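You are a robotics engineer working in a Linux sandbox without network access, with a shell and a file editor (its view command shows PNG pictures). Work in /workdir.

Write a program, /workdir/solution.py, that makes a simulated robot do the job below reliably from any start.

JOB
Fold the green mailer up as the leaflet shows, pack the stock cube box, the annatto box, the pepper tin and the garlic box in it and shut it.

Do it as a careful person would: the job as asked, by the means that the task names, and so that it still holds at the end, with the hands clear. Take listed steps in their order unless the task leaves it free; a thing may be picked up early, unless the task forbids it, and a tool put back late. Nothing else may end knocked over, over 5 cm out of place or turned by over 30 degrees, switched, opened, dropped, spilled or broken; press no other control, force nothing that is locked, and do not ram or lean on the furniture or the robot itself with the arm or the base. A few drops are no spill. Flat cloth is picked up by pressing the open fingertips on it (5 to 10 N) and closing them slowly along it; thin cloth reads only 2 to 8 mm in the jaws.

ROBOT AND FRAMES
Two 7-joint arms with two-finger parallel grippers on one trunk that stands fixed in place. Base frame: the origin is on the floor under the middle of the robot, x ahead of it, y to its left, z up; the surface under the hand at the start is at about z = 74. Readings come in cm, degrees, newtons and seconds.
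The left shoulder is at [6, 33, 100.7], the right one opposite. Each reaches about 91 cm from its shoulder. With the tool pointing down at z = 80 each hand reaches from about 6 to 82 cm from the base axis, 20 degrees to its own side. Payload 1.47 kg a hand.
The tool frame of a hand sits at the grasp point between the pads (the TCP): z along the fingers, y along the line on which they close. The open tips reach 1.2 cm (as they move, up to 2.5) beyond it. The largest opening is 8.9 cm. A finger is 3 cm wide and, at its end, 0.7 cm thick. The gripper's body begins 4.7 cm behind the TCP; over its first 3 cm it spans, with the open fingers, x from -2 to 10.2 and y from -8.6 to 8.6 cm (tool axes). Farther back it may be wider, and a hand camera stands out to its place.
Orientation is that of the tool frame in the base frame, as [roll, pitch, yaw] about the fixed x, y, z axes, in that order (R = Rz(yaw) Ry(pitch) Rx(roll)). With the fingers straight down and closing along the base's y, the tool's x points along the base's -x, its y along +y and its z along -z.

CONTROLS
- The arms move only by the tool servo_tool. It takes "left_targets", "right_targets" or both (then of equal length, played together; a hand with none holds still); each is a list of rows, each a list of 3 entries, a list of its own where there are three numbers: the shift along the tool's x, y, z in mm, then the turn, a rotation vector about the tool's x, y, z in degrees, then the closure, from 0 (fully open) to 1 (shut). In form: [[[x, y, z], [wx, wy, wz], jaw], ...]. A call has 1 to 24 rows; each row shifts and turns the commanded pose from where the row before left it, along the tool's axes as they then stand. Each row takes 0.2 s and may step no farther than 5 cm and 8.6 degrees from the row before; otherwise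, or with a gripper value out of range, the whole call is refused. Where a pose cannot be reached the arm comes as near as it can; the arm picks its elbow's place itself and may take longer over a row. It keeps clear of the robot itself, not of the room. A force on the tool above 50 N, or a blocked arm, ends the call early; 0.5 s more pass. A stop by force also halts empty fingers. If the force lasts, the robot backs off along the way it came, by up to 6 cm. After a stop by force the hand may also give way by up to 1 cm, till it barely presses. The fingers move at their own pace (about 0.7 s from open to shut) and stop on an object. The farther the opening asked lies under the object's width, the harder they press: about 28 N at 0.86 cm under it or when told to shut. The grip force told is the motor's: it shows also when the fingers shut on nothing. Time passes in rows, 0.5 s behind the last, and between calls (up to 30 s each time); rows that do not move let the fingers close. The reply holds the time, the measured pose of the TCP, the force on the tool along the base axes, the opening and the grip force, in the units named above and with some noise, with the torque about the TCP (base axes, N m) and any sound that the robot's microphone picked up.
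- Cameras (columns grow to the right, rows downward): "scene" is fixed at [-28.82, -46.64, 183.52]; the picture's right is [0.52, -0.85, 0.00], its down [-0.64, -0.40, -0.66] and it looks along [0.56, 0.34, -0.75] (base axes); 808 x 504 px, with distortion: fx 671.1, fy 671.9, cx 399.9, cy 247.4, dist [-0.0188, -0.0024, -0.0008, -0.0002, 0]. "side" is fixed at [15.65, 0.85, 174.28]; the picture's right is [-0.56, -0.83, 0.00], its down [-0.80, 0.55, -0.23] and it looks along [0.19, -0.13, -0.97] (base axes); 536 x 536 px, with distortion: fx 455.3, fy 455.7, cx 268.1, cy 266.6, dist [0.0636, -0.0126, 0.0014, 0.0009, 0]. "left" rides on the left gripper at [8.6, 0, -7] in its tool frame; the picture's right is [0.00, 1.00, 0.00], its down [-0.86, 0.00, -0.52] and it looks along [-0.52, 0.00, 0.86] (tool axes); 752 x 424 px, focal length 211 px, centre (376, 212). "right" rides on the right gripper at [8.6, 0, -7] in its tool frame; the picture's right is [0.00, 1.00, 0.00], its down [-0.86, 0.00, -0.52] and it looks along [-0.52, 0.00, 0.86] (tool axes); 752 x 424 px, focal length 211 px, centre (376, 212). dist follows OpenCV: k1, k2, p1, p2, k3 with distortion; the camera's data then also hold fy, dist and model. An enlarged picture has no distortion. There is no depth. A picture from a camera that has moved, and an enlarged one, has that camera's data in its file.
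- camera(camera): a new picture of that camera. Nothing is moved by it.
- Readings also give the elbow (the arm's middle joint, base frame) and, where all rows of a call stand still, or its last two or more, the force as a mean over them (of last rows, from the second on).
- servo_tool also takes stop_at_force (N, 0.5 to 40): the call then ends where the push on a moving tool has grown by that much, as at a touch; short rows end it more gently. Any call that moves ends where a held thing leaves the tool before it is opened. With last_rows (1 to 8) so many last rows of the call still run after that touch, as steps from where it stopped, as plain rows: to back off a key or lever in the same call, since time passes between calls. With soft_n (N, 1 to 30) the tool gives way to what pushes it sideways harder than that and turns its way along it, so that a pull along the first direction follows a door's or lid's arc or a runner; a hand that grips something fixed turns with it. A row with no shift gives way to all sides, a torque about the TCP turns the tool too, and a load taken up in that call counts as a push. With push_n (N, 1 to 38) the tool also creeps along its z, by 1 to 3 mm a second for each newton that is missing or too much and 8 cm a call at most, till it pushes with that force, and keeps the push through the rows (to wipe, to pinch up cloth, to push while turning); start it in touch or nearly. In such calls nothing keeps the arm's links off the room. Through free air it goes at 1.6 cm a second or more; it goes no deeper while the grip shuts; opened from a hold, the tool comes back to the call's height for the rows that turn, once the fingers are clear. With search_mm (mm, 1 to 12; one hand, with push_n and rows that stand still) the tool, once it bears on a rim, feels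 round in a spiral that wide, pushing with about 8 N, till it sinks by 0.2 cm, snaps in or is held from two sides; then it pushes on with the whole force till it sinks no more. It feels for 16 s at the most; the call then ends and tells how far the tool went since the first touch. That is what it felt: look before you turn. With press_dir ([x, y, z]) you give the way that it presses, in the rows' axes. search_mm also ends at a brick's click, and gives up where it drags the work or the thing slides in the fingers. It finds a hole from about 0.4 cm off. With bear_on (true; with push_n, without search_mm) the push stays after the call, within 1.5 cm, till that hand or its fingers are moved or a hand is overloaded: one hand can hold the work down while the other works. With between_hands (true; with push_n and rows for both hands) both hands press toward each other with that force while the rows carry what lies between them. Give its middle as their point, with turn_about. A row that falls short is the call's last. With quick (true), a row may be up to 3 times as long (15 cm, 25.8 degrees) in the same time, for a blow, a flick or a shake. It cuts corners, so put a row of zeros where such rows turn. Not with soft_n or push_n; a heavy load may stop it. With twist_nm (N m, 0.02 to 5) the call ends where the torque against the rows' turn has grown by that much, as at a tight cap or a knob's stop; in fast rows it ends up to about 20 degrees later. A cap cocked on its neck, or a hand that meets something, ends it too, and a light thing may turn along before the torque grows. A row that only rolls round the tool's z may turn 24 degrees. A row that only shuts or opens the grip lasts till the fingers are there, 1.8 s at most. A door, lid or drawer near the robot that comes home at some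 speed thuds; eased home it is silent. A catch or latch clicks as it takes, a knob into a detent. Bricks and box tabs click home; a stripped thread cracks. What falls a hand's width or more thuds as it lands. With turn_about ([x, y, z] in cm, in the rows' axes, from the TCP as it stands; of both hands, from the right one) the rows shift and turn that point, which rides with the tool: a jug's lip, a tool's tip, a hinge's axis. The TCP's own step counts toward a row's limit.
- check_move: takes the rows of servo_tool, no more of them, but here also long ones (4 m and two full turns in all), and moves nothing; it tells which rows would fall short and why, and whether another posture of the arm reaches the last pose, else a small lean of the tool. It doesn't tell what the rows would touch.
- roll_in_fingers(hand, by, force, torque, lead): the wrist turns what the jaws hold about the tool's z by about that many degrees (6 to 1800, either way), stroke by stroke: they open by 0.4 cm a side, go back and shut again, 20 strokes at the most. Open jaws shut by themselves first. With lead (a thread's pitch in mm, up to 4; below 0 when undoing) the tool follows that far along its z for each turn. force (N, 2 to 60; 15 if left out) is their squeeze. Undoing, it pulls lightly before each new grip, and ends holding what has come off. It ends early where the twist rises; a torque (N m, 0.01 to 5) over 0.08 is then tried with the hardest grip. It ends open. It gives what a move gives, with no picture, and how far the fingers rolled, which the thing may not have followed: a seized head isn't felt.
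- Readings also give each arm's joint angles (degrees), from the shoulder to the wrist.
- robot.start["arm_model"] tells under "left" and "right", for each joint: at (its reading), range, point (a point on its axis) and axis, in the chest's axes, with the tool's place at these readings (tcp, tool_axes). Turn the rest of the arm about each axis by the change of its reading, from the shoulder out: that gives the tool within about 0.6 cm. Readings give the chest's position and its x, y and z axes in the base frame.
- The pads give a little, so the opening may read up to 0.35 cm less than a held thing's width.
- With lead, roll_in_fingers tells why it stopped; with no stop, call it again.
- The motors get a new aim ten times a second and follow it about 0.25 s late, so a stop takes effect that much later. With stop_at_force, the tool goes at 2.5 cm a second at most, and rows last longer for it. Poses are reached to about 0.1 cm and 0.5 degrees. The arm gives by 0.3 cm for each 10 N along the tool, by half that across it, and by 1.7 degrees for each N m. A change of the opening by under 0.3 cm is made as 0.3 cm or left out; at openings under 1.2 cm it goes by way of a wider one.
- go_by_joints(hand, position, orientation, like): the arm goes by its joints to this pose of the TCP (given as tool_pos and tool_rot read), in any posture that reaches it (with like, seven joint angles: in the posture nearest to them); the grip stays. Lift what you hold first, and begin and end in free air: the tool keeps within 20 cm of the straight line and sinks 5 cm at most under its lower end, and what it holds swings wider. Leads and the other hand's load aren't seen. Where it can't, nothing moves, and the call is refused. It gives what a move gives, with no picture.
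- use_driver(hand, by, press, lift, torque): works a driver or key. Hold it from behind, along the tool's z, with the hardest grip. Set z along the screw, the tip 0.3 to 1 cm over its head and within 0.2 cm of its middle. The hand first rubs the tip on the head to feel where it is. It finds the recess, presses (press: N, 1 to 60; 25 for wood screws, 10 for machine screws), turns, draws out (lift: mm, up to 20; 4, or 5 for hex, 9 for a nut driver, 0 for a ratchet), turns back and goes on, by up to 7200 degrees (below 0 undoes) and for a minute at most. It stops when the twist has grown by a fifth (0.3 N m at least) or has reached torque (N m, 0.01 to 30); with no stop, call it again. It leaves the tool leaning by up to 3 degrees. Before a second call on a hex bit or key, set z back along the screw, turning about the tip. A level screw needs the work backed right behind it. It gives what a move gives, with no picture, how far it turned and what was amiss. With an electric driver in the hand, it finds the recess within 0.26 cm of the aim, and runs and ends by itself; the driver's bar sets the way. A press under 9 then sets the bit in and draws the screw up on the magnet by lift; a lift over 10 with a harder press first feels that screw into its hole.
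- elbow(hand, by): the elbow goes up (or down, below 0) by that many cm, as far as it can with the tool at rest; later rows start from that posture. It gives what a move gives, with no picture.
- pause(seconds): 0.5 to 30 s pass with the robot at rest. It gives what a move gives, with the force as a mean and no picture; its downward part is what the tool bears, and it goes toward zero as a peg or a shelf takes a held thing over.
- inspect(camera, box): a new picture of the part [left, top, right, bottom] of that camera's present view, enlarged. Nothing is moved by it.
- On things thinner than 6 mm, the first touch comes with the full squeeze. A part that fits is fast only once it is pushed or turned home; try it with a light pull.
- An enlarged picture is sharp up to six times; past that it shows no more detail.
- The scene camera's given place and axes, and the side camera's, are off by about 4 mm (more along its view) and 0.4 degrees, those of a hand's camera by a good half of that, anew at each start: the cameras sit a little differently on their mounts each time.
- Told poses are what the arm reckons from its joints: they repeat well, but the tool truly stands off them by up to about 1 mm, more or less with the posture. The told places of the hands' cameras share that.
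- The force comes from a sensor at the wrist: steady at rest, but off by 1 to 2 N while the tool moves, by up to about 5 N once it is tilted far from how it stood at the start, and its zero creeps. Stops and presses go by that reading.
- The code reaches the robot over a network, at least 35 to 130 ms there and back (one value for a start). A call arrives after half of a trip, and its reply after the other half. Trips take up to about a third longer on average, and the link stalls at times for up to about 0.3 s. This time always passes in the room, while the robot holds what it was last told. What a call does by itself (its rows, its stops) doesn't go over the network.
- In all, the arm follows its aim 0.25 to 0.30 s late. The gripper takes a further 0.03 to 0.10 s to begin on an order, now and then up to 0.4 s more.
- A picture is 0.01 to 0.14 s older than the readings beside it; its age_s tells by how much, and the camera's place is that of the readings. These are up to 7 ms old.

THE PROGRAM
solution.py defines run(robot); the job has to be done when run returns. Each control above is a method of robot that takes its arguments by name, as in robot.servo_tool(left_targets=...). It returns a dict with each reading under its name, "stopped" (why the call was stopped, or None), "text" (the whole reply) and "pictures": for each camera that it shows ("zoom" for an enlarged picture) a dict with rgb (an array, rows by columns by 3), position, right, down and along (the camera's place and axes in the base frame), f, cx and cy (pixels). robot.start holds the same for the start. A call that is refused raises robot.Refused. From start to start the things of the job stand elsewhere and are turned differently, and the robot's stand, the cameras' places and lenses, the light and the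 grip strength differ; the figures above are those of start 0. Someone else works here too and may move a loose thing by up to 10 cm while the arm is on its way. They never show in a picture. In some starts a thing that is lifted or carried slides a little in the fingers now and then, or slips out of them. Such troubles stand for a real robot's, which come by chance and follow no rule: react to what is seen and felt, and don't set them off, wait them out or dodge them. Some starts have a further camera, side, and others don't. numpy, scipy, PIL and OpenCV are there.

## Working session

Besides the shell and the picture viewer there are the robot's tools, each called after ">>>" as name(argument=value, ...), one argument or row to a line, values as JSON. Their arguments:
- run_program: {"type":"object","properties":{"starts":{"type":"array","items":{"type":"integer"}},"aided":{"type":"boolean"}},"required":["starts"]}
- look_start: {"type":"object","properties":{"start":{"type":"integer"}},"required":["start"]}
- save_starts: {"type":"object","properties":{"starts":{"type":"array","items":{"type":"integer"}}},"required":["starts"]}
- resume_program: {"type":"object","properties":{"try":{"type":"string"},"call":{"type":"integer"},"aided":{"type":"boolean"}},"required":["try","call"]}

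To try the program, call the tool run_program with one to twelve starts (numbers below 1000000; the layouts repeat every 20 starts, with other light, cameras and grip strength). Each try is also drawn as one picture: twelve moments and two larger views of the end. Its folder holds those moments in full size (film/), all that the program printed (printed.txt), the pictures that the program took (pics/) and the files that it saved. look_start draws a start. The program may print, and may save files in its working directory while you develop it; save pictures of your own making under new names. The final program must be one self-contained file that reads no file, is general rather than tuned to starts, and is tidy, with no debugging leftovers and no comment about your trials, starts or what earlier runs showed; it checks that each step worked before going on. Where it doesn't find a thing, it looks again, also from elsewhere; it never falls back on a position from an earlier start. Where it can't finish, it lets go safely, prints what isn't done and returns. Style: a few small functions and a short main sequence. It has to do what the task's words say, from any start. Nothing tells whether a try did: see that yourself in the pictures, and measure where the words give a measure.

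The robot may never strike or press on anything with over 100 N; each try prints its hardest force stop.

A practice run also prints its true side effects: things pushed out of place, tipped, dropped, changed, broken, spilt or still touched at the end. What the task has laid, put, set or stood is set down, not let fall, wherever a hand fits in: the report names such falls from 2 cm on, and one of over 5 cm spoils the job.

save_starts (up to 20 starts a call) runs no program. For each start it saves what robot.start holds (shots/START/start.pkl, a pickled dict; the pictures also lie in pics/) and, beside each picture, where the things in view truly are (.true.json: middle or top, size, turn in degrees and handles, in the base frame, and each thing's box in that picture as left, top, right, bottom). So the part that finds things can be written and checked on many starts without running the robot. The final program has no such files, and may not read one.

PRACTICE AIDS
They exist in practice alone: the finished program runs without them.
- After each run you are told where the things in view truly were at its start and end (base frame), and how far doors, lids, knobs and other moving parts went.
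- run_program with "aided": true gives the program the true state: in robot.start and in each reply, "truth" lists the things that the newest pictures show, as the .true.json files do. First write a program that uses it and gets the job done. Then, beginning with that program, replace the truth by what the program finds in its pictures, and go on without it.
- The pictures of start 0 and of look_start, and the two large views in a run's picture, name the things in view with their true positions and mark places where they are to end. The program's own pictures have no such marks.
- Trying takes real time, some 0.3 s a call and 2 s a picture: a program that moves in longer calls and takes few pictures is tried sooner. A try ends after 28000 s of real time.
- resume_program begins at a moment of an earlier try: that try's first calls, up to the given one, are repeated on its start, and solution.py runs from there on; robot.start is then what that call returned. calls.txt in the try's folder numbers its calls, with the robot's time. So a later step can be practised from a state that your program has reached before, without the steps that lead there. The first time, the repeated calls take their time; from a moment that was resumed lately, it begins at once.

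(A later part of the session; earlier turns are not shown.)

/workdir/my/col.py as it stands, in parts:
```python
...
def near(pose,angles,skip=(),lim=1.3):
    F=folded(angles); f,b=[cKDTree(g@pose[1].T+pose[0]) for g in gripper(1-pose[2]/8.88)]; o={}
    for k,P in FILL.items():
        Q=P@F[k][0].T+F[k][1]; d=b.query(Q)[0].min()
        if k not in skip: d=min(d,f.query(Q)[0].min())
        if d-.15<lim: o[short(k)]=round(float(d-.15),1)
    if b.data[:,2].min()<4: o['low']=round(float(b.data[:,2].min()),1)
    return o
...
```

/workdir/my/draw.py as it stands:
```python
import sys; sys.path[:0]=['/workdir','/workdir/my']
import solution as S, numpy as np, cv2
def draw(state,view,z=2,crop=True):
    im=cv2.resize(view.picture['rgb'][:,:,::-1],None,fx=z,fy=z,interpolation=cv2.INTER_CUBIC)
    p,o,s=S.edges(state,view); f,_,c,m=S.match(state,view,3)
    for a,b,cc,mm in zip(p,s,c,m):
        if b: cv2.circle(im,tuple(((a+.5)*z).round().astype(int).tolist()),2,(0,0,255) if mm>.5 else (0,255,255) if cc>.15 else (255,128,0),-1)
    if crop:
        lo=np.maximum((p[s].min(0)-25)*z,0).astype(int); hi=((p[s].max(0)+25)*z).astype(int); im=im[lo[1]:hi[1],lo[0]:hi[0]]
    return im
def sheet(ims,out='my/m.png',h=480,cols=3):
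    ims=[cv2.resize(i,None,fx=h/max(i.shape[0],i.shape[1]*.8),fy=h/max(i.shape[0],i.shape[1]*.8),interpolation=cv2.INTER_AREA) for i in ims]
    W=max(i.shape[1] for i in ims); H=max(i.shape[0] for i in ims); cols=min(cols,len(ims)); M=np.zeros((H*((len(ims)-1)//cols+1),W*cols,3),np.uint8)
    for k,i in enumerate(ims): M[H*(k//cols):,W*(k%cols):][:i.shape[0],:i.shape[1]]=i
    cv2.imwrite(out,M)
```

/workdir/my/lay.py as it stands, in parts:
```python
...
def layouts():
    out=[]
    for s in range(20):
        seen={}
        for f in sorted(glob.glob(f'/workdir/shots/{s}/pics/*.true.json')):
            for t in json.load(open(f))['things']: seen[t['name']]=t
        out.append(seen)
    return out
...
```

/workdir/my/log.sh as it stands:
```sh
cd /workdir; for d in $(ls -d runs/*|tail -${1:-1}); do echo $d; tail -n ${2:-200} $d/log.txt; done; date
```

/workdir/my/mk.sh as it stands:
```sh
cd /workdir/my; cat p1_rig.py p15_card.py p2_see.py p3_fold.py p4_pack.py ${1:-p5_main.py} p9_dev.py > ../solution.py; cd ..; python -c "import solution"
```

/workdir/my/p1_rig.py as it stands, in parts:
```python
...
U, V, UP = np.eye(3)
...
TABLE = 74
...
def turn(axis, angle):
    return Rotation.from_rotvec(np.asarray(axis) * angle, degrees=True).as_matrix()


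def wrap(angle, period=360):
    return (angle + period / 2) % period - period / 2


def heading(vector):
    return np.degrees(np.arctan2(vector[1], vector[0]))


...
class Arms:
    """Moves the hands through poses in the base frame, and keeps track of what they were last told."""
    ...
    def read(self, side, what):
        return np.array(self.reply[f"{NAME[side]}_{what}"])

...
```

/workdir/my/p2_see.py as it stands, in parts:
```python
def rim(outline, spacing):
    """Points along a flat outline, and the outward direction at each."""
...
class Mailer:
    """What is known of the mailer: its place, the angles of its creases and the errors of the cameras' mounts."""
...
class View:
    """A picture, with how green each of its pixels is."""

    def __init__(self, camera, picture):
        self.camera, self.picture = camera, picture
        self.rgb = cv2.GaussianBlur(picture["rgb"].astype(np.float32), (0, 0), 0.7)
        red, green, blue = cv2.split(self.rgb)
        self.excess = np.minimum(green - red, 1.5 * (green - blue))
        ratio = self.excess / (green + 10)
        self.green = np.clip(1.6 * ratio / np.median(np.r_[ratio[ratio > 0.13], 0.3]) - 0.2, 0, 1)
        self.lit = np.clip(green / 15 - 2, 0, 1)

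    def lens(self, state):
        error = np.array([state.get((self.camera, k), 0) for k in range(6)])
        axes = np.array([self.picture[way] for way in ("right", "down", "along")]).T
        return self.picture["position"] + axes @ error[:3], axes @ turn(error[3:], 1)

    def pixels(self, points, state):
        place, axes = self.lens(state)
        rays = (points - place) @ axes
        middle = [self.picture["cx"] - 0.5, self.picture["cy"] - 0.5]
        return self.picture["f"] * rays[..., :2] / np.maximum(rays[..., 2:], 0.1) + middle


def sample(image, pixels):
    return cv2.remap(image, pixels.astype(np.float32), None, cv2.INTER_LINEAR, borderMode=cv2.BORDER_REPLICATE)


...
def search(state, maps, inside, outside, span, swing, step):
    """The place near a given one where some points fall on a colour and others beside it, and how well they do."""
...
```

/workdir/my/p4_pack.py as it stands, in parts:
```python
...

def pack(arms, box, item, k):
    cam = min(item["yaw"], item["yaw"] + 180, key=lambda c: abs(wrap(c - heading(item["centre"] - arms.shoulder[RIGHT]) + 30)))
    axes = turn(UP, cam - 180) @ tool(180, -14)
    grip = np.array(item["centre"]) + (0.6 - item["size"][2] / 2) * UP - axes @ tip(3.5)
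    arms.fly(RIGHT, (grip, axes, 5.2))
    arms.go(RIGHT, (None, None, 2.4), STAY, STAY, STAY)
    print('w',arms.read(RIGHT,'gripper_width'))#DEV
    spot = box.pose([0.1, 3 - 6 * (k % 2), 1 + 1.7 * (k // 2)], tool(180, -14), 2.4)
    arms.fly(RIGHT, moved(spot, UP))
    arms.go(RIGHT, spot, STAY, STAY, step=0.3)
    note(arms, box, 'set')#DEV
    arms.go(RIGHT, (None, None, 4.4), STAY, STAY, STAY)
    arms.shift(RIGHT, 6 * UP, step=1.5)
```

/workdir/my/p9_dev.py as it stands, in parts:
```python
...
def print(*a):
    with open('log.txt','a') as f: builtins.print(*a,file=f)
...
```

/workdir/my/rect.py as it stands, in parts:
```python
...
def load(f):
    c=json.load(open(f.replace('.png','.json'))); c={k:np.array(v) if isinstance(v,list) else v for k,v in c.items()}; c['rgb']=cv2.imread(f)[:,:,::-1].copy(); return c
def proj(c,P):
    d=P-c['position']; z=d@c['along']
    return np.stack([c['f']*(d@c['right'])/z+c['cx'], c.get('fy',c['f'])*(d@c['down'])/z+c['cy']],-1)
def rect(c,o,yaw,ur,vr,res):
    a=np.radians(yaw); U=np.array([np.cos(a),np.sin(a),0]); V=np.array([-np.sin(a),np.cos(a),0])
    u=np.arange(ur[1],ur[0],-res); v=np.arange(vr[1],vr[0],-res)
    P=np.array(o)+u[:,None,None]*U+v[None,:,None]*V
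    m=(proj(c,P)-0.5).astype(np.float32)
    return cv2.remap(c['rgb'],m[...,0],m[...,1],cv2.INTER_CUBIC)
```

```bash
cd /workdir && sh my/log.sh 2 120 | cut -c1-130
```

```text
runs/059_start17
mounts -0.23 0.04 0.05 -0.08 0.36 0.23 -0.09 0.16 0.12 -0.15 0.46 -0.42
FIND 32 [32.2 -1.9] 33
STEP 32 crease_walls
  down -0.11 Fl[-1  2 23] Fr[-1  1  4]
  peel -0 r16.45 ex1.1 Fl[-1  2 24] Fr[-9  0  4]
  peel 2 r16.43 ex-1.3 back=2 Fl[-1  2 24] Fr[-6  0  0] M [ 0.1 -0.1  0.4] 0 2
  peel 8 r16.42 ex-0.3 back=7 front=3 Fl[-1  2 24] Fr[-7  0  0] M [ 0.1 -0.1  0.8] 0 7
  peel 16 r16.38 ex-0.1 back=12 front=6 Fl[-1  2 24] Fr[-7 -1  1] M [ 0.2 -0.   1.5] 0 14
  peel 24 r16.38 ex0.4 back=19 front=8 lid=2 Fl[-1  2 24] Fr[-8  0  2] M [ 0.4 -0.1  2.3] 0 21
  peel 33 r16.34 ex-1.3 back=29 Fl[ 0  2 24] Fr[-6  0  2] M [ 0.8 -0.   2.9] 0 30
  peel 40 r16.31 ex-0.4 back=36 Fl[ 0  2 24] Fr[-6 -1  4] M [ 1.2 -0.   3.5] 0 37
  peeled back=11 front=0 Fl[ 0  2 23] M [ 0.2 -0.1  1.3] 0 12
  0 back=30 front=2 Fl[ 0  2 23] Fr[-3 -1  0] M [ 0.9 -0.1  3. ] 0 31
  5 back=56 front=4 Fl[ 0  2 24] M [ 2.6 -0.   4.9] 0 58
  10 back=86 Fl[ 0  2 23] M [ 5.1 -0.1  5.5] 0 86
  0 back=70 front=18 Fl[ 0  2 23] Fr[1 0 2] M [ 3.7 -0.1  5.3] 0 71
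  4 back=44 front=44 Fl[ 0  2 23] Fr[1 2 3] M [ 1.7 -0.1  4. ] 0 45
  0 front=89 Fr[0 1 2]
  0 Rfe=-6 front=140 lid=-0 Lfe=-6 Fr[1 1 6]
  held Rfe=-8 Lfe=-8 Fr[1 1 5]
LOOK 86 [32.2 -1.9] 33 front=83 back=43
STEP 86 set_back
  0 tuck=2 Rbe=-3 Rfe=-1 lid=15 front=83 back=137 Fr[-1  1 21]
  0 lid=3 Rbe=-5 Fl[0 1 3] Fr[-1  0 21]
  borne back=145 Rbe=-18 Fl[ 4  1 11] Fr[-1  0 21]
  held back=147 Rbe=-25 Fl[ 3 -1  8] Fr[-1  0 21]
  STOP 111 stopped in row 5 (right hand): the held thing left the tool; the commanded 
LOOK 121 [32.2 -1.9] 33 front=83 back=86 lid=2 Lbe=-11 Rbe=-11
SPOT [37.2  8.  74. ] 0
LOOK 138 [37.2  8.1] 0 front=84 back=81 lid=2 Lbe=-11 Rbe=-11
SPOT [39.2  9.  74. ] 3
STEP 138 fold_ear -1 front
  0 Rfe=72 Lfe=-1 Lbe=-11 Rbe=-11 front=88 back=81 Fl[ 0  2 21]
  8 Rfe=154 front=79 Fl[ 0  2 21]
LOOK 159 [37.2  8.1] 0 front=77 back=81 lid=2 Lbe=-11 Rfe=91 Rbe=-11
STEP 159 fold_ear -1 back
  0 Rfe=91 Rbe=64 front=77 back=93 Fl[ 0  1 20]
  8 Rbe=152 front=87 back=76 Fl[ 0  2 20] Fr[-4 -3  1]
LOOK 173 [37.2  8.1] 0 front=84 back=71 lid=2 Lbe=-11 Rfe=91 Rbe=90
STEP 173 nudge back
  0 tuck=4 Lw=-4 lid=7 front=84 back=92 Fl[-1  1 20]
  0 tuck=2 Lw=-1 back=88 lid=3 Fl[ 0  0 20]
LOOK 185 [37.2  8.1] 0 front=84 back=88 lid=3 Lbe=-11 Rfe=91 Rbe=90
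STEP 185 fold_ear 1 front
  STOP 187 stopped in row 3 (left hand): the held thing left the tool; the commanded p
LOOK 194 [37.2  8.1] 0 front=84 back=87 lid=3 Lbe=-11 Rfe=91 Rbe=90
  0 Lfe=72 Rbe=90 M [0.3 0.1 0.2] -2 
  8 Lfe=155
LOOK 214 [37.2  8.2] 0 front=83 back=87 lid=2 Lfe=92 Lbe=-11 Rfe=90 Rbe=90
STEP 214 fold_ear 1 back
  0 Lfe=92 Lbe=67 M [-0.3  0.   0.2] 2 
  8 Lbe=154
LOOK 228 [37.2  8.2] 0 front=83 back=87 lid=2 Lfe=92 Lbe=91 Rfe=90 Rbe=90
STEP 228 roll_side 1
  behind Ro=8 M [ 0.  -0.1  1.4] 0 8
  down Li=4 Ro=1 Lt=5 Lo=10 M [0.  0.  0.3] 0 1
  0 Lo=80
Traceback (most recent call last):
TypeError: roll_side.<locals>.roll() takes 3 positional arguments but 4 were given
 [array([  17.,  -19.,    5.,  156.,    8.,   41., -165.]), array([  44.,   14.,    3.,  137.,  -12.,   25., -123.])]
  fail
runs/059_start9
mounts -0.25 0.20 -0.22 -0.06 0.00 0.09 0.07 0.24 -0.19 0.05 0.01 0.15
FIND 32 [40.1 22.7] -19
STEP 32 crease_walls
  down -0.42 Fl[-2  1 23] Fr[0 0 3]
  peel -2 r16.39 ex0.5 Fl[-3  1 23] Fr[-8 -1  5]
  peel -1 r16.32 ex0.3 Fl[-1  0 22] Fr[-8 -1  1]
  STOP 56 stopped in row 3 (right hand): the held thing left the tool; the commanded 
  peel 1 r16.17 ex-0.5 front=2 Fl[-2  1 26] Fr[-7 -1  0] M [ 0.2 -0.2  0.3] 1 2
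  peel 4 r16.15 ex-1.4 back=5 Fl[-2  1 26] Fr[-6  0  0] M [ 0.3 -0.1  0.7] 1 5
  peel 12 r16.10 ex-1.1 back=12 front=4 Fl[-1  1 26] Fr[-7  0  0] M [ 0.3 -0.1  1.3] 1 12
  peel 20 r16.13 ex-0.8 back=16 front=6 lid=3 Fl[-1  1 27] Fr[-7  0  1] M [ 0.5 -0.2  2.1] 1 19
  peel 28 r16.01 ex-1.6 back=27 Fl[-1  0 26] Fr[-6  0  2] M [ 0.8 -0.2  2.7] 1 27
  peel 37 r16.00 ex-1.0 back=35 Fl[-1  0 26] Fr[-6  0  3] M [ 1.2 -0.1  3.3] 1 36
  peel 40 r15.96 ex-0.8 back=38 Fl[-1  1 26] Fr[-6  1  3] M [ 1.4 -0.1  3.6] 1 39
  peeled back=13 front=1 Fl[-1  1 26] M [ 0.4 -0.2  1.4] 1 13
  0 back=30 Fl[-1  1 26] Fr[-3  1  1] M [ 1.  -0.1  2.9] 1 30
  5 back=57 front=4 Fl[-1  0 26] Fr[-2  0  1] M [ 2.8 -0.1  4.8] 1 58
  10 back=86 Fl[-1  0 26] M [ 5.2 -0.   5.5] 1 86
  0 back=69 front=19 Fl[-1  0 26] Fr[ 2 -3  0] M [ 3.7 -0.1  5.2] 1 70
  4 back=45 front=44 Fl[-1  1 26] Fr[ 2 -5  0] M [ 1.8 -0.1  4. ] 1 45
  0 front=89 Fr[-1 -2  2]
  0 Rfe=-5 front=139 back=43 lid=-0 Lfe=-5 Fr[-1 -2  2] M [0.1 0.  0.2] 0 1
  held Rfe=-7 Lfe=-7 Fr[-2 -2  1] M [0.1 0.  0.2] 0 1
LOOK 89 [40.1 22.7] -19 front=83 back=42
STEP 89 set_back
  0 tuck=2 Rbe=-3 Rfe=-1 lid=15 front=83 back=138 Fr[-1 -2 21]
  0 lid=3 Rbe=-5 Fl[1 0 3] Fr[-1 -1 21]
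  borne back=144 Rbe=-15 Fl[ 2 -1 11] Fr[-1 -1 21]
  held back=145 Rbe=-21 Lbe=-21 Fl[3 0 8] Fr[-1 -1 21]
  STOP 114 stopped in row 5 (right hand): the held thing left the tool; the commanded 
LOOK 124 [40.  22.8] -19 front=83 back=86 lid=3 Lbe=-9 Rbe=-9
SPOT [40.1 29.7 74. ] 12
LOOK 141 [40.  29.6] 12 front=83 back=82 lid=3 Lbe=-9 Rbe=-9
SPOT [40.1 29.7 74. ] 21
LOOK 156 [40.1 29.7] 21 front=83 back=81 lid=3 Lbe=-9 Rbe=-9
SPOT [40.1 29.7 74. ] 21
STEP 156 fold_ear -1 front
  0 Rfe=71 Lfe=-1 Lbe=-9 Rbe=-9 front=87 back=81 Fl[ 0  0 20]
  8 Rfe=154 front=78 Fl[ 0  0 20]
LOOK 176 [40.1 29.7] 21 front=77 back=81 lid=2 Lbe=-9 Rfe=91 Rbe=-9
STEP 176 fold_ear -1 back
  0 Rfe=91 Rbe=67 back=93 Fl[ 0  0 20]
  8 front=86 Rbe=151 back=75 Fl[ 0  0 20] Fr[-2 -2  0]
LOOK 190 [40.1 29.7] 21 front=83 back=70 lid=2 Lbe=-9 Rfe=91 Rbe=90
STEP 190 nudge back
Trying again: it found no way there; nothing moved
  STOP 193 stopped in row 3 (left hand): the held thing left the tool; the commanded p
LOOK 200 [40.1 29.7] 21 front=83 back=70 lid=2 Lbe=-9 Rfe=91 Rbe=90
STEP 200 nudge back
Trying again: it found no way there; nothing moved
  STOP 209 stopped in row 3 (left hand): the held thing left the tool; the commanded p
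LOOK 216 [40.1 29.7] 21 front=83 back=70 lid=2 Lbe=-9 Rfe=91 Rbe=90
STEP 216 nudge back
Trying again: it found no way there; nothing moved
  STOP 225 stopped in row 3 (left hand): the held thing left the tool; the commanded p
LOOK 232 [40.1 29.7] 21 front=83 back=70 lid=2 Lbe=-9 Rfe=91 Rbe=90
Traceback (most recent call last):
<run_path>.Failed: nudge did not work
 [array([ -23.,  -15.,   -2.,  122.,   -1.,   73., -154.]), array([  24.,   16.,   30.,   88.,   -8.,   77., -150.])]
  fail Rbe=90 front=83 back=70
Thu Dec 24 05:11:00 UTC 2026
```

```bash
cd /workdir && cat my/mock.py my/kin.py | cut -c1-260; cat my/lay.py | head -12
```

```text
import sys,pickle,inspect; sys.path.insert(0,'/workdir/my')
from kin import *; from lay import layouts
G={}; exec(open('/workdir/solution.py').read(),G); G['print']=lambda *a:None; G['note']=lambda *a:None
G['Arms'].excess=lambda s,side,f:np.zeros(3)
class Mock:
    Refused=RuntimeError
    def __init__(s,n,L):
        s.start=pickle.load(open(f'/workdir/shots/{n}/start.pkl','rb')); s.start['truth']=list(L.values()); s.arms={h:Arm(h) for h in('left','right')}; s.n=n; s.t=0; s.out={}; s.k=0
        s.pose={h:(np.array(s.start[h+'_tool_pos']),np.diag([-1.,1,-1]),0) for h in s.arms}
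    def rep(s):
        r={'stopped':None,'text':'','time':s.t,'truth':s.start['truth']}
        for h,(p,R,j) in s.pose.items(): r.update({h+'_tool_pos':p,h+'_tool_rot':Rot.from_matrix(R).as_euler('xyz',degrees=True),h+'_contact_force':np.zeros(3),h+'_gripper_width':max(8.88*(1-j),s.__dict__.get('w',0)),h+'_joint angles':s.arms[h].q})
        return r
    def pause(s,seconds): s.t+=seconds; return s.rep()
    def camera(s,camera): return {}
    def go_by_joints(s,hand,position,orientation,like):
        R=Rot.from_euler('xyz',orientation,degrees=True).as_matrix(); s.pose[hand]=(np.array(position,float),R,s.pose[hand][2]); s.arms[hand].q=np.array(like,float); s.arms[hand].ik(s.pose[hand][0],R,20); return s.rep()
    def servo_tool(s,**kw):
        names=[f.function for f in inspect.stack(0)]; names=[n for n in names[1:names.index('main')] if n not in('play','go','shift','<lambda>','attempt','sweep')][::-1]; tag='/'.join(names[:2])
        rows={h:kw[h+'_targets'] for h in s.arms if h+'_targets' in kw}; tag+=':'+''.join(h[0] for h in rows); N=len(next(iter(rows.values()))); s.t+=.2*N+.6
        o=s.out.setdefault(tag,{})
        for i in range(N):
            for h in rows:
                p,R,_=s.pose[h]; d,w,j=rows[h][i]; s.pose[h]=(p+R@d/10,R@Rot.from_rotvec(w,degrees=True).as_matrix(),j); s.k+=np.linalg.norm(d)/10+np.linalg.norm(w)/3
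            c={}
            for h in rows:
                a=s.arms[h]; e=a.track(*s.pose[h][:2]); c[h[0]+'ik']=6.3-e*4
                if e>2: a.seed(*s.pose[h][:2])
                c[h[0]+'J1']=145-abs(a.q[0]); c[h[0]+'J7']=176-abs(a.q[6]); c[h[0]+'J4']=179-a.q[3]
            if s.k>=5 or i==N-1:
                s.k=0; c.update(clearance(s.arms,s.pose)); c['hands']+=3; c['lhand-own']+=1; c['rhand-own']+=1; c['lhand-arm']+=2; c['rhand-arm']+=2
            for k,v in c.items():
                if v<5.5: o[k]=min(o.get(k,9),v-5.5)
        return s.rep()
Ls=layouts(); res={}
for n in map(int,sys.argv[1:]) if sys.argv[1:] else (0,2,4,8,9,13,14,17,18,19):
    m=Mock(n,Ls[n]); box=G['Mailer'](); box.take(m.start); G['MOCK']=m; G['main'](G['Arms'](m),box)
    for t,o in m.out.items():
        for k,v in o.items(): res.setdefault(t,{}).setdefault(k,[]).append(f'{n}:{-v:.0f}')
for t,o in res.items(): print(t,'|'.join(k+' '+' '.join(v) for k,v in o.items()))
print('time',m.t)
import numpy as np, pickle
from scipy.spatial.transform import Rotation as Rot
D=pickle.load(open('/workdir/shots/3/start.pkl','rb'))['arm_model']
def rodr(a,t):
    K=np.array([[0,-a[2],a[1]],[a[2],0,-a[0]],[-a[1],a[0],0]]); return np.eye(3)+np.sin(t)*K+(1-np.cos(t))*K@K
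class Arm:
    def __init__(s,h):
        m=D[h]; s.h=h; s.at=np.array(m['at']); s.rng=np.array(m['range']); s.P=np.array(m['point'])+[0,0,100.7]; s.A=np.array(m['axis']); s.A/=np.linalg.norm(s.A,axis=1)[:,None]
        s.tcp=np.array(m['tcp'])+[0,0,100.7]; s.R=Rot.from_matrix(np.array(m['tool_axes']).T).as_matrix(); s.q=s.at.copy()
    def fk(s,q):
        R=np.eye(3); t=np.zeros(3); P=[];A=[]
        for p,a,d in zip(s.P,s.A,np.radians(q-s.at)):
            P.append(R@p+t); A.append(R@a); Q=rodr(a,d); t=t+R@(p-Q@p); R=R@Q
        return R@s.tcp+t,R@s.R,np.array(P),np.array(A)
    def ik(s,p,R,it=8):
        q=s.q.copy()
        for i in range(it):
            x,Q,P,A=s.fk(q); E=R@Q.T; w=np.array([E[2,1]-E[1,2],E[0,2]-E[2,0],E[1,0]-E[0,1]])/2
            e=np.r_[(p-x)/30,w]; J=np.r_[np.cross(A,x-P).T/30,A.T]
            g=np.zeros(7); g[2]=-q[2]*.05
            g+=(np.maximum(s.rng[:,0]+15-q,0)-np.maximum(q-s.rng[:,1]+15,0))*.8
            for rep in range(2):
                Ji=J.T@np.linalg.inv(J@J.T+1e-4*np.eye(6)); n=(np.eye(7)-Ji@J)@g
                d=np.degrees(Ji@e)+(n*min(1,4/max(abs(n).max(),1e-6)) if i<it-3 and not rep else 0)
                sat=(q+d>s.rng[:,1])|(q+d<s.rng[:,0])
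                if not sat.any(): break
                J[:,sat]=0
            q=np.clip(q+d*min(1,20/max(abs(d).max(),1e-6)),s.rng[:,0],s.rng[:,1])
        s.q=q; x,Q,s.pts,s.ax=s.fk(q)
        return np.linalg.norm(p-x)+np.linalg.norm(Rot.from_matrix(R@Q.T).as_rotvec())*20
    def track(s,p,R):
        q=s.q.copy(); steps=0
        for i in range(10):
            x,Q,P,A=s.fk(q); E=R@Q.T; w=np.array([E[2,1]-E[1,2],E[0,2]-E[2,0],E[1,0]-E[0,1]])/2
            e=np.r_[(p-x)/100,w]; J=np.r_[np.cross(A,x-P).T/100,A.T]
            if abs(e).max()<5e-4:
                g=np.maximum(s.rng[:,0]+8-q,0)-np.maximum(q-s.rng[:,1]+8,0); n=np.linalg.svd(J)[2][-1]
                if steps==2 or abs(n@g)<1e-3: break
                q=q+6*np.sign(n@g)*n; steps+=1; continue
            d=np.degrees(J.T@np.linalg.solve(J@J.T+2e-5*np.eye(6),e)); sat=(q+d>s.rng[:,1])|(q+d<s.rng[:,0])
            if sat.any(): J[:,sat]=0; d=np.degrees(J.T@np.linalg.solve(J@J.T+2e-5*np.eye(6),e))
            q=np.clip(q+d*min(1,15/max(abs(d).max(),1e-6)),s.rng[:,0],s.rng[:,1])
        s.q=q; x,Q,s.pts,s.ax=s.fk(q)
        return np.linalg.norm(p-x)+np.linalg.norm(Rot.from_matrix(R@Q.T).as_rotvec())*20
    def seed(s,p,R):
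        g=1 if s.h=='left' else -1; w=p-24*R[:,2]-s.P[0]; a=np.degrees(np.arctan2(w[1],w[0])); c=np.degrees(np.arctan2(R[1,0],R[0,0]))
        s.q=np.array([-g*a,-10,0,110,0,70,np.clip(g*((c-a+180)%360-180),-170,170)]); return s.ik(p,R,25)
    def spheres(s):
        P=s.pts; out=[]
        def cap(a,b,r): out.extend([np.r_[a+(b-a)*t,r] for t in np.linspace(0,1,int(np.linalg.norm(b-a)/3)+2)])
        cap(P[0]-[0,0,26],P[0],6.5); cap(P[0],P[2],5.5); n=len(out); cap(P[3],P[4],5); cap(P[4]-3*s.ax[5],P[4]+3*s.ax[5],4.5); cap(P[4],P[6]+9*s.ax[6],4.5); cap(P[6]+9*s.ax[6],P[6],4.5)
        return np.array(out),n
def box(x,y,z,d=.9):
    g=[np.linspace(a,b,int(abs(b-a)/d)+2) for a,b in(x,y,z)]; G=np.stack(np.meshgrid(*g,indexing='ij'),-1)
    m=np.ones(G.shape[:3],bool); m[1:-1,1:-1,1:-1]=0; return G[m]
BODY=np.r_[box((-2.4,2.4),(-5.15,5.15),(-9,-4.7)),box((-3.5,3.5),(-4.6,4.6),(-15,-9)),box((-5.7,-3.4),(-2,2),(-12,-8.2)),box((7.5,10.8),(-1.2,1.2),(-10,-6.6)),[[3.5+4*t,y,-14+5*t] for t in np.linspace(0,1,7) for y in(-1,1)]]
def gripper(j):
    "fingers, rest"
    w=4.44*(1-j); r=np.interp(j,[0,.1,.2,.35,.5,.7,.85,1],[1.22,1.57,1.85,2.16,2.38,2.53,2.54,2.47])
    ky,kz=np.interp(j,[0,.5,1],[8.7,7.2,5.15]),np.interp(j,[0,.5,1],[-7,-5,-3.7])
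    f=np.r_[box((-1.55,1.55),(w,w+.68),(r-4.07,r),.5),box((-.8,.8),(w+.68,w+1.3),(r-4.07,r-.92),.5)]
    k=np.array([[x,y,z] for (a,b,xx) in(((w+1.6,r-4.57),(w+3.2,r-5.77),1.5),((w+3.2,r-5.77),(ky,kz),.6)) for t in np.linspace(0,1,4) for y,z in[np.array(a)*(1-t)+np.array(b)*t] for x in(-xx,xx)])
    return np.r_[f,f*[1,-1,1]],np.r_[k,k*[1,-1,1],BODY]
def clearance(arms,poses):
    from scipy.spatial import cKDTree
    from scipy.spatial.distance import cdist
    G={h:np.concatenate(gripper(j))@R.T+p for h,(p,R,j) in poses.items()}; S={h:arms[h].spheres() for h in arms}; o={}
    o['hands']=cKDTree(G['left']).query(G['right'][::2])[0].min()
    a,b=S['left'][0],S['right'][0]; o['arms']=(cdist(a[:,:3],b[:,:3])-a[:,3:]-b[:,3]).min()
    for h,k in(('left','right'),('right','left')):
        o[h[0]+'hand-arm']=(cdist(S[k][0][:,:3],G[h])-S[k][0][:,3:]).min(); own=S[h][0][:S[h][1]]
        o[h[0]+'hand-own']=(cdist(own[:,:3],G[h])-own[:,3:]).min()
    return o
import json,glob,numpy as np
def layouts():
    out=[]
    for s in range(20):
        seen={}
        for f in sorted(glob.glob(f'/workdir/shots/{s}/pics/*.true.json')):
            for t in json.load(open(f))['things']: seen[t['name']]=t
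        out.append(seen)
    return out
if __name__=='__main__':
    for s,L in enumerate(layouts()):
        m=L['green mailer']; c=np.array(m['centre'][:2]); a=np.radians(m['yaw']+90); Y=np.array([[np.cos(a),-np.sin(a)],[np.sin(a),np.cos(a)]])
```

```bash
cd /workdir && cat > my/t.py <<'E'
from draw import *; import pickle,glob
from lay import layouts; from rect import proj
Ls=layouts(); ims=[]
for n in range(20):
    st=pickle.load(open(f'shots/{n}/start.pkl','rb')); P=np.array([Ls[n][k]['centre'] for k in S.ITEMS]); best=None
    for c in('left','right'):
        p=proj({k:np.array(v) for k,v in st['pictures'][c].items()},P)
        if (p>15).all() and (p<[740,330]).all() and (best is None or np.ptp(p,axis=0).max()>best[0]): best=np.ptp(p,axis=0).max(),c,p
    if best:
        r=best[0]/2*1.45; ims.append(cv2.getRectSubPix(st['pictures'][best[1]]['rgb'][:,:,::-1].copy(),(int(2*r),int(2*r)),tuple(best[2].mean(0))))
sheet(ims[:12],cols=4,h=280)
for k in (*S.ITEMS,'seasoning board'): print(k,{tuple(L[k]['size']) for L in Ls})
E
python my/t.py
```

```text
stock cube box {(6.6, 3.4, 1.7)}
garlic box {(6.2, 3.4, 1.6)}
annatto box {(5.8, 3.6, 1.7)}
pepper tin {(5.4, 3.6, 1.6)}Traceback (most recent call last):
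  File "/workdir/my/t.py", line 12, in <module>
    for k in (*S.ITEMS,'seasoning board'): print(k,{tuple(L[k]['size']) for L in Ls})
                                                          ~^^^
KeyError: 'seasoning board'
```

View /workdir/my/m.png

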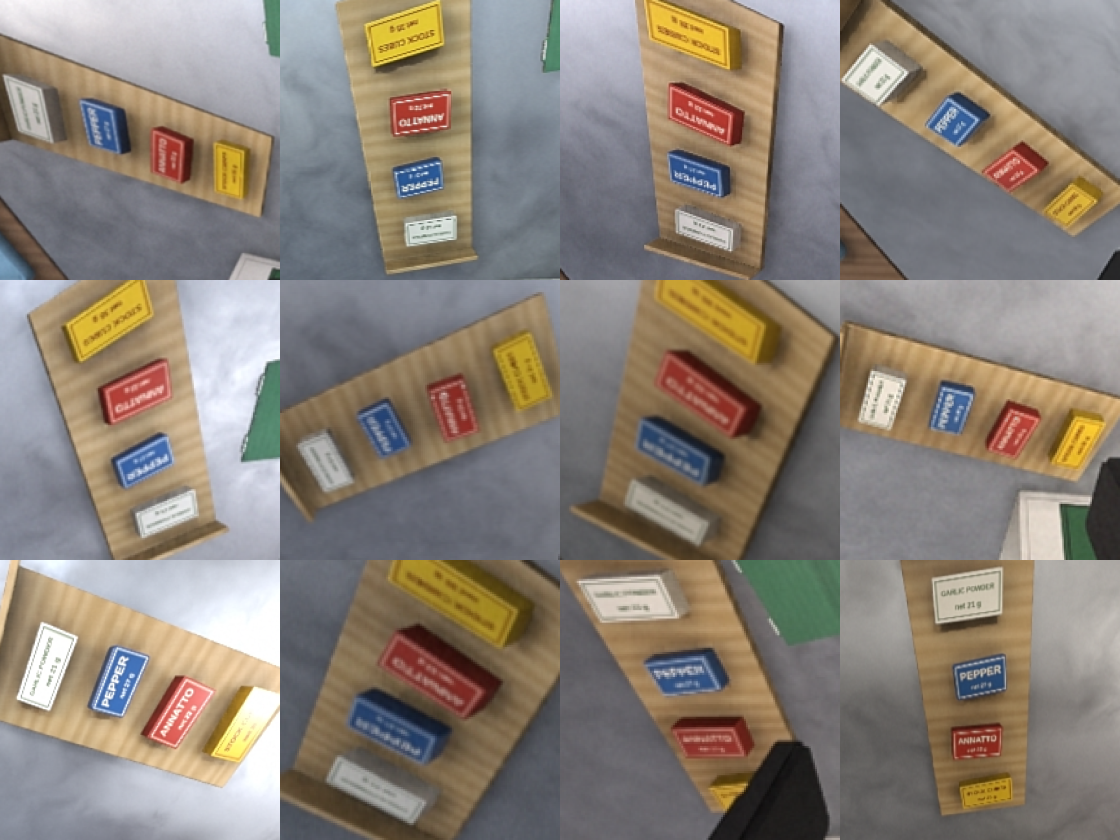

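```bash
cd /workdir && cat > my/t.py <<'E'
from draw import *; import pickle,glob
from lay import layouts; from rect import rect
Ls=layouts(); ims=[]
for n in range(20):
    st=pickle.load(open(f'shots/{n}/start.pkl','rb')); c={k:np.array(v) for k,v in st['pictures']['scene'].items()}
    im=rect(c,[0,0,74],0,(0,95),(-60,58),.4)[:,:,::-1].copy(); A=S.Arms(type('R',(),{'start':st}))
    px=lambda p:(int((58-p[1])/.4),int((95-p[0])/.4))
    for k in S.ITEMS:
        t=Ls[n][k]; b=S.heading(t['centre']-A.shoulder[-1]); cam=b+110+S.wrap(t['yaw']-b-110,180)
        cv2.line(im,px(t['centre']),px(t['centre']+13.3*S.turn(S.UP,cam)[:,0]),(255,0,255),1)
    for s in(1,-1): cv2.circle(im,px(A.shoulder[s]),4,(0,0,255),-1)
    cv2.putText(im,str(n),(3,18),0,.6,(0,255,255),2); ims.append(im)
sheet(ims,cols=5,h=237)
E
python my/t.py
```

```text
(no output)
```

View /workdir/my/m.png

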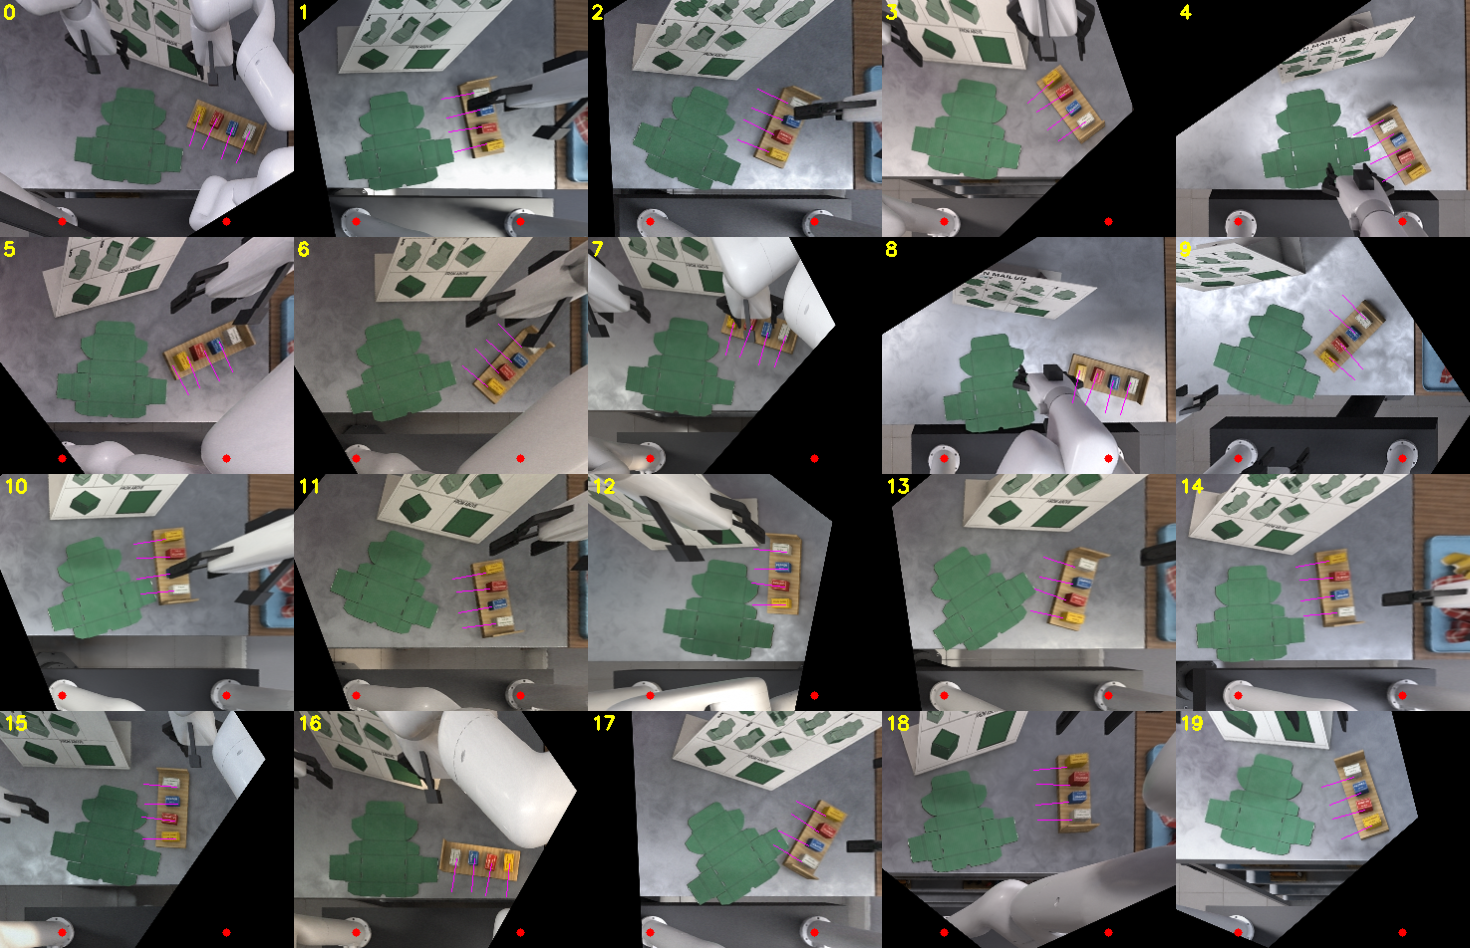

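```bash
cd /workdir && cat > my/t.py <<'E'
from draw import *; import pickle,glob
from lay import layouts
Ls=layouts(); D={}
for n in range(20):
    st=pickle.load(open(f'shots/{n}/start.pkl','rb'))
    for c in('left','right'):
        v=S.View(c,st['pictures'][c]); L=np.log(v.rgb+15); F=np.dstack([L[...,0]-L[...,1],L[...,1]-L[...,2],L[...,1]]).astype(np.float32); m=Ls[n]['green mailer']
        P=np.array([[u,w,0] for u in range(-10,25,3) for w in (-19,-17,17,19) if abs(u)>7])@S.turn(S.UP,m['yaw']+90).T+m['centre']; p=v.pixels(P,{}); p=p[((p>0)&(p<[752,300])).all(1)]
        if len(p)<8: continue
        t=S.sample(F,p[None])[0]; T=np.median(t,0); D.setdefault('table',[]).append(T); D.setdefault('tablevar',[]).extend((t-T)[(abs(t-T)[:,:2]<.2).all(1)&(t[:,2]>4.3)])
        its=[Ls[n][k] for k in S.ITEMS]
        for k,it in zip(S.ITEMS+('wood',),its+[dict(centre=np.mean([its[2]['centre'],its[3]['centre']],0)-[0,0,.8],yaw=its[2]['yaw'])]):
            P=np.array([[u,w*(k!='wood'),.8*(k!='wood')] for u in np.linspace(-2.3,2.3,7) for w in (-1.2,-.6,0,.6,1.2)])@S.turn(S.UP,it['yaw']).T+it['centre']; p=v.pixels(P,{})
            if ((p>[100,0])&(p<[650,240])).all() and np.ptp(p,axis=0).max()>18: D.setdefault(k,[]).append(np.median(S.sample(F,p[None])[0],0)-T)
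np.set_printoptions(precision=2)
for k,v in D.items(): print(k,len(v),*np.percentile(v,[2,20,50,80,98],axis=0).T)
E
python my/t.py
```

```text
table 40 [-0.05 -0.02  0.01  0.02  0.06] [-0.08 -0.06 -0.03  0.01  0.05] [4.86 4.99 5.11 5.26 5.43]
tablevar 903 [-0.02 -0.01 -0.    0.01  0.04] [-0.03 -0.01 -0.    0.01  0.05] [-0.31 -0.13  0.    0.16  0.42]
stock cube box 25 [0.04 0.18 0.19 0.21 0.21] [0.59 1.03 1.12 1.15 1.2 ] [-0.16 -0.02  0.11  0.21  0.41]
annatto box 32 [0.41 0.54 0.59 0.64 0.78] [0.09 0.13 0.15 0.16 0.2 ] [-0.69 -0.56 -0.5  -0.4  -0.26]
pepper tin 34 [-0.26 -0.22 -0.18 -0.13 -0.09] [-0.28 -0.24 -0.2  -0.16 -0.12] [-0.48 -0.37 -0.27 -0.2  -0.02]
wood 34 [0.12 0.15 0.16 0.18 0.38] [0.19 0.26 0.29 0.31 0.33] [-0.44 -0.33 -0.18 -0.07  0.04]
garlic box 27 [-0.    0.    0.01  0.02  0.03] [0.03 0.06 0.07 0.08 0.1 ] [0.01 0.11 0.21 0.3  0.45]
```

```bash
cd /workdir && python - <<'E'
p='my/p4_pack.py'; s=open(p).read()
s=s[:s.index("def pack(arms")]
s='''class Item:
    """A thing to pack: its size, and the ranges of its redness and yellowness."""

    def __init__(self, name, size, *tints):
        self.name, self.size, self.tints, self.state = name, size, np.array(tints), None

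    @property
    def place(self):
        return np.array([self.state["x"], self.state["y"], TABLE])

    def locate(self, box, views, near, span):
        """Looks for a patch of this size and colour round about a place. True if there is one."""
        maps = [(view, np.mean([((view.tint > low) & (view.tint < high)).all(2) for low, high in self.tints],
                               0, dtype=np.float32) * view.lit) for view in views]
        corners = np.array([(1, 1, 0), (1, -1, 0), (-1, -1, 0), (-1, 1, 0)]) * self.size / 2
        flat, out = rim(corners, 0.8)
        inside, outside = (np.concatenate([flat + by * out + 2 * UP for by in rings])
                           for rings in ((-0.1, -0.3, -0.8), (0.2, 0.5, 0.9)))
        state = {**box.state, "x": near[0], "y": near[1]}
        for span, swing, step in ((span, 90, 1), (1.2, 20, 0.15)):
            score, state = search(state, maps, inside, outside, span, swing, step)
        self.score=score#DEV
        if score > 0.35:
            self.state = state
        return score > 0.35


def seasonings():
    return [Item("stock cube box", (6.6, 3.4, 1.7), [(-0.05, 0.5), (0.35, 3)]),
            Item("annatto box", (5.8, 3.6, 1.7), [(0.4, -0.2), (3, 0.3)]),
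            Item("pepper tin", (5.4, 3.6, 1.6), [(-3, -3), (-0.04, -0.07)]),
            Item("garlic box", (6.2, 3.4, 1.6), [(-0.06, 0.035), (0.08, 0.17)], [(-0.06, -0.05), (0.08, 0.17)])]


'''+s
open(p,'w').write(s)
p='my/p2_see.py'; s=open(p).read()
s=s.replace("""        self.lit = np.clip(green / 15 - 2, 0, 1)
""","""        self.lit = np.clip(self.rgb.max(2) / 15 - 2.5, 0, 1)
        tint = -np.diff(np.log(self.rgb + 15), axis=2)
        grey = (np.abs(tint) < 0.13).all(2) & (green > 80)
        self.tint = tint - np.median(np.r_[tint[grey], [[0, 0]]], axis=0)
""").replace('"""A picture, with how green each of its pixels is."""','"""A picture, with how green each pixel is, how well lit, and how much redder and yellower than the table."""')
open(p,'w').write(s)
E
sh my/mk.sh; cat > my/t.py <<'E'
from draw import *; import pickle,glob,time
from lay import layouts
Ls=layouts(); D={}; t0=time.time()
for n in range(20):
    st=pickle.load(open(f'shots/{n}/start.pkl','rb'))
    for c in('left','right'):
        v=S.View(c,st['pictures'][c])
        for it in S.seasonings():
            T=Ls[n][it.name]; p=v.pixels(np.array(T['centre']),{}); d=T['centre']-np.array(v.picture['position']); ob=np.degrees(np.arctan2(np.hypot(*d[:2]),-d[2]))
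            if ((p>[60,20])&(p<[690,230])).all() and ob<45:
                ok=it.locate(S.Mailer(),[v],np.array(T['centre'])+[3.3,-4.4,0],25)
                D.setdefault(it.name,[]).append([it.score,*([np.hypot(*(it.place-T['centre'])[:2]),abs(S.wrap(it.state['heading']-T['yaw'],180))] if ok else [9,9])])
                if not ok or D[it.name][-1][1]>1: print(n,c,it.name,round(ob),np.round(D[it.name][-1],2).tolist())
np.set_printoptions(precision=2)
for k,v in D.items(): print(k,len(v),*np.percentile(v,[0,20,50,90,100],axis=0).T)
print(time.time()-t0)
E
python my/t.py
```

```text
15 left stock cube box 37 [0.58, 1.43, 3.51]
15 left annatto box 40 [0.7, 1.17, 2.16]
16 right annatto box 6 [0.5, 31.15, 35.68]
stock cube box 21 [0.43 0.61 0.73 0.84 0.86] [0.1  0.25 0.3  0.83 1.43] [ 0.41  0.81  1.86  3.51 18.77]
annatto box 25 [0.5  0.67 0.75 0.86 0.91] [ 0.1   0.29  0.43  0.94 31.15] [ 0.02  0.47  1.84  3.39 35.68]
pepper tin 22 [0.65 0.79 0.84 0.89 0.94] [0.15 0.18 0.31 0.47 0.56] [0.19 0.81 1.04 3.12 4.63]
garlic box 21 [0.73 0.8  0.87 0.95 0.98] [0.1  0.18 0.29 0.57 0.6 ] [0.23 0.76 1.28 2.13 3.5 ]
12.979743242263794
```

```bash
cd /workdir && cat > my/t2.py <<'E'
from draw import *; import pickle
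from lay import layouts
Ls=layouts(); ims=[]
for n,c in((16,'right'),(15,'left'),(11,'right')):
    v=S.View(c,pickle.load(open(f'shots/{n}/start.pkl','rb'))['pictures'][c])
    M=[np.mean([((v.tint > low) & (v.tint < high)).all(2) for low, high in it.tints],0)*v.lit for it in S.seasonings()]
    m=sum(a[...,None]*np.array(col) for a,col in zip(M,[(0,255,255),(0,0,255),(255,0,0),(255,255,255)]))
    ims.append(np.hstack([v.picture['rgb'][:300,:,::-1],m[:300].clip(0,255).astype(np.uint8)]))
cv2.imwrite('my/m.png',cv2.resize(np.vstack(ims),None,fx=.75,fy=.75,interpolation=cv2.INTER_AREA))
E
python my/t2.py
```

```text
(no output)
```

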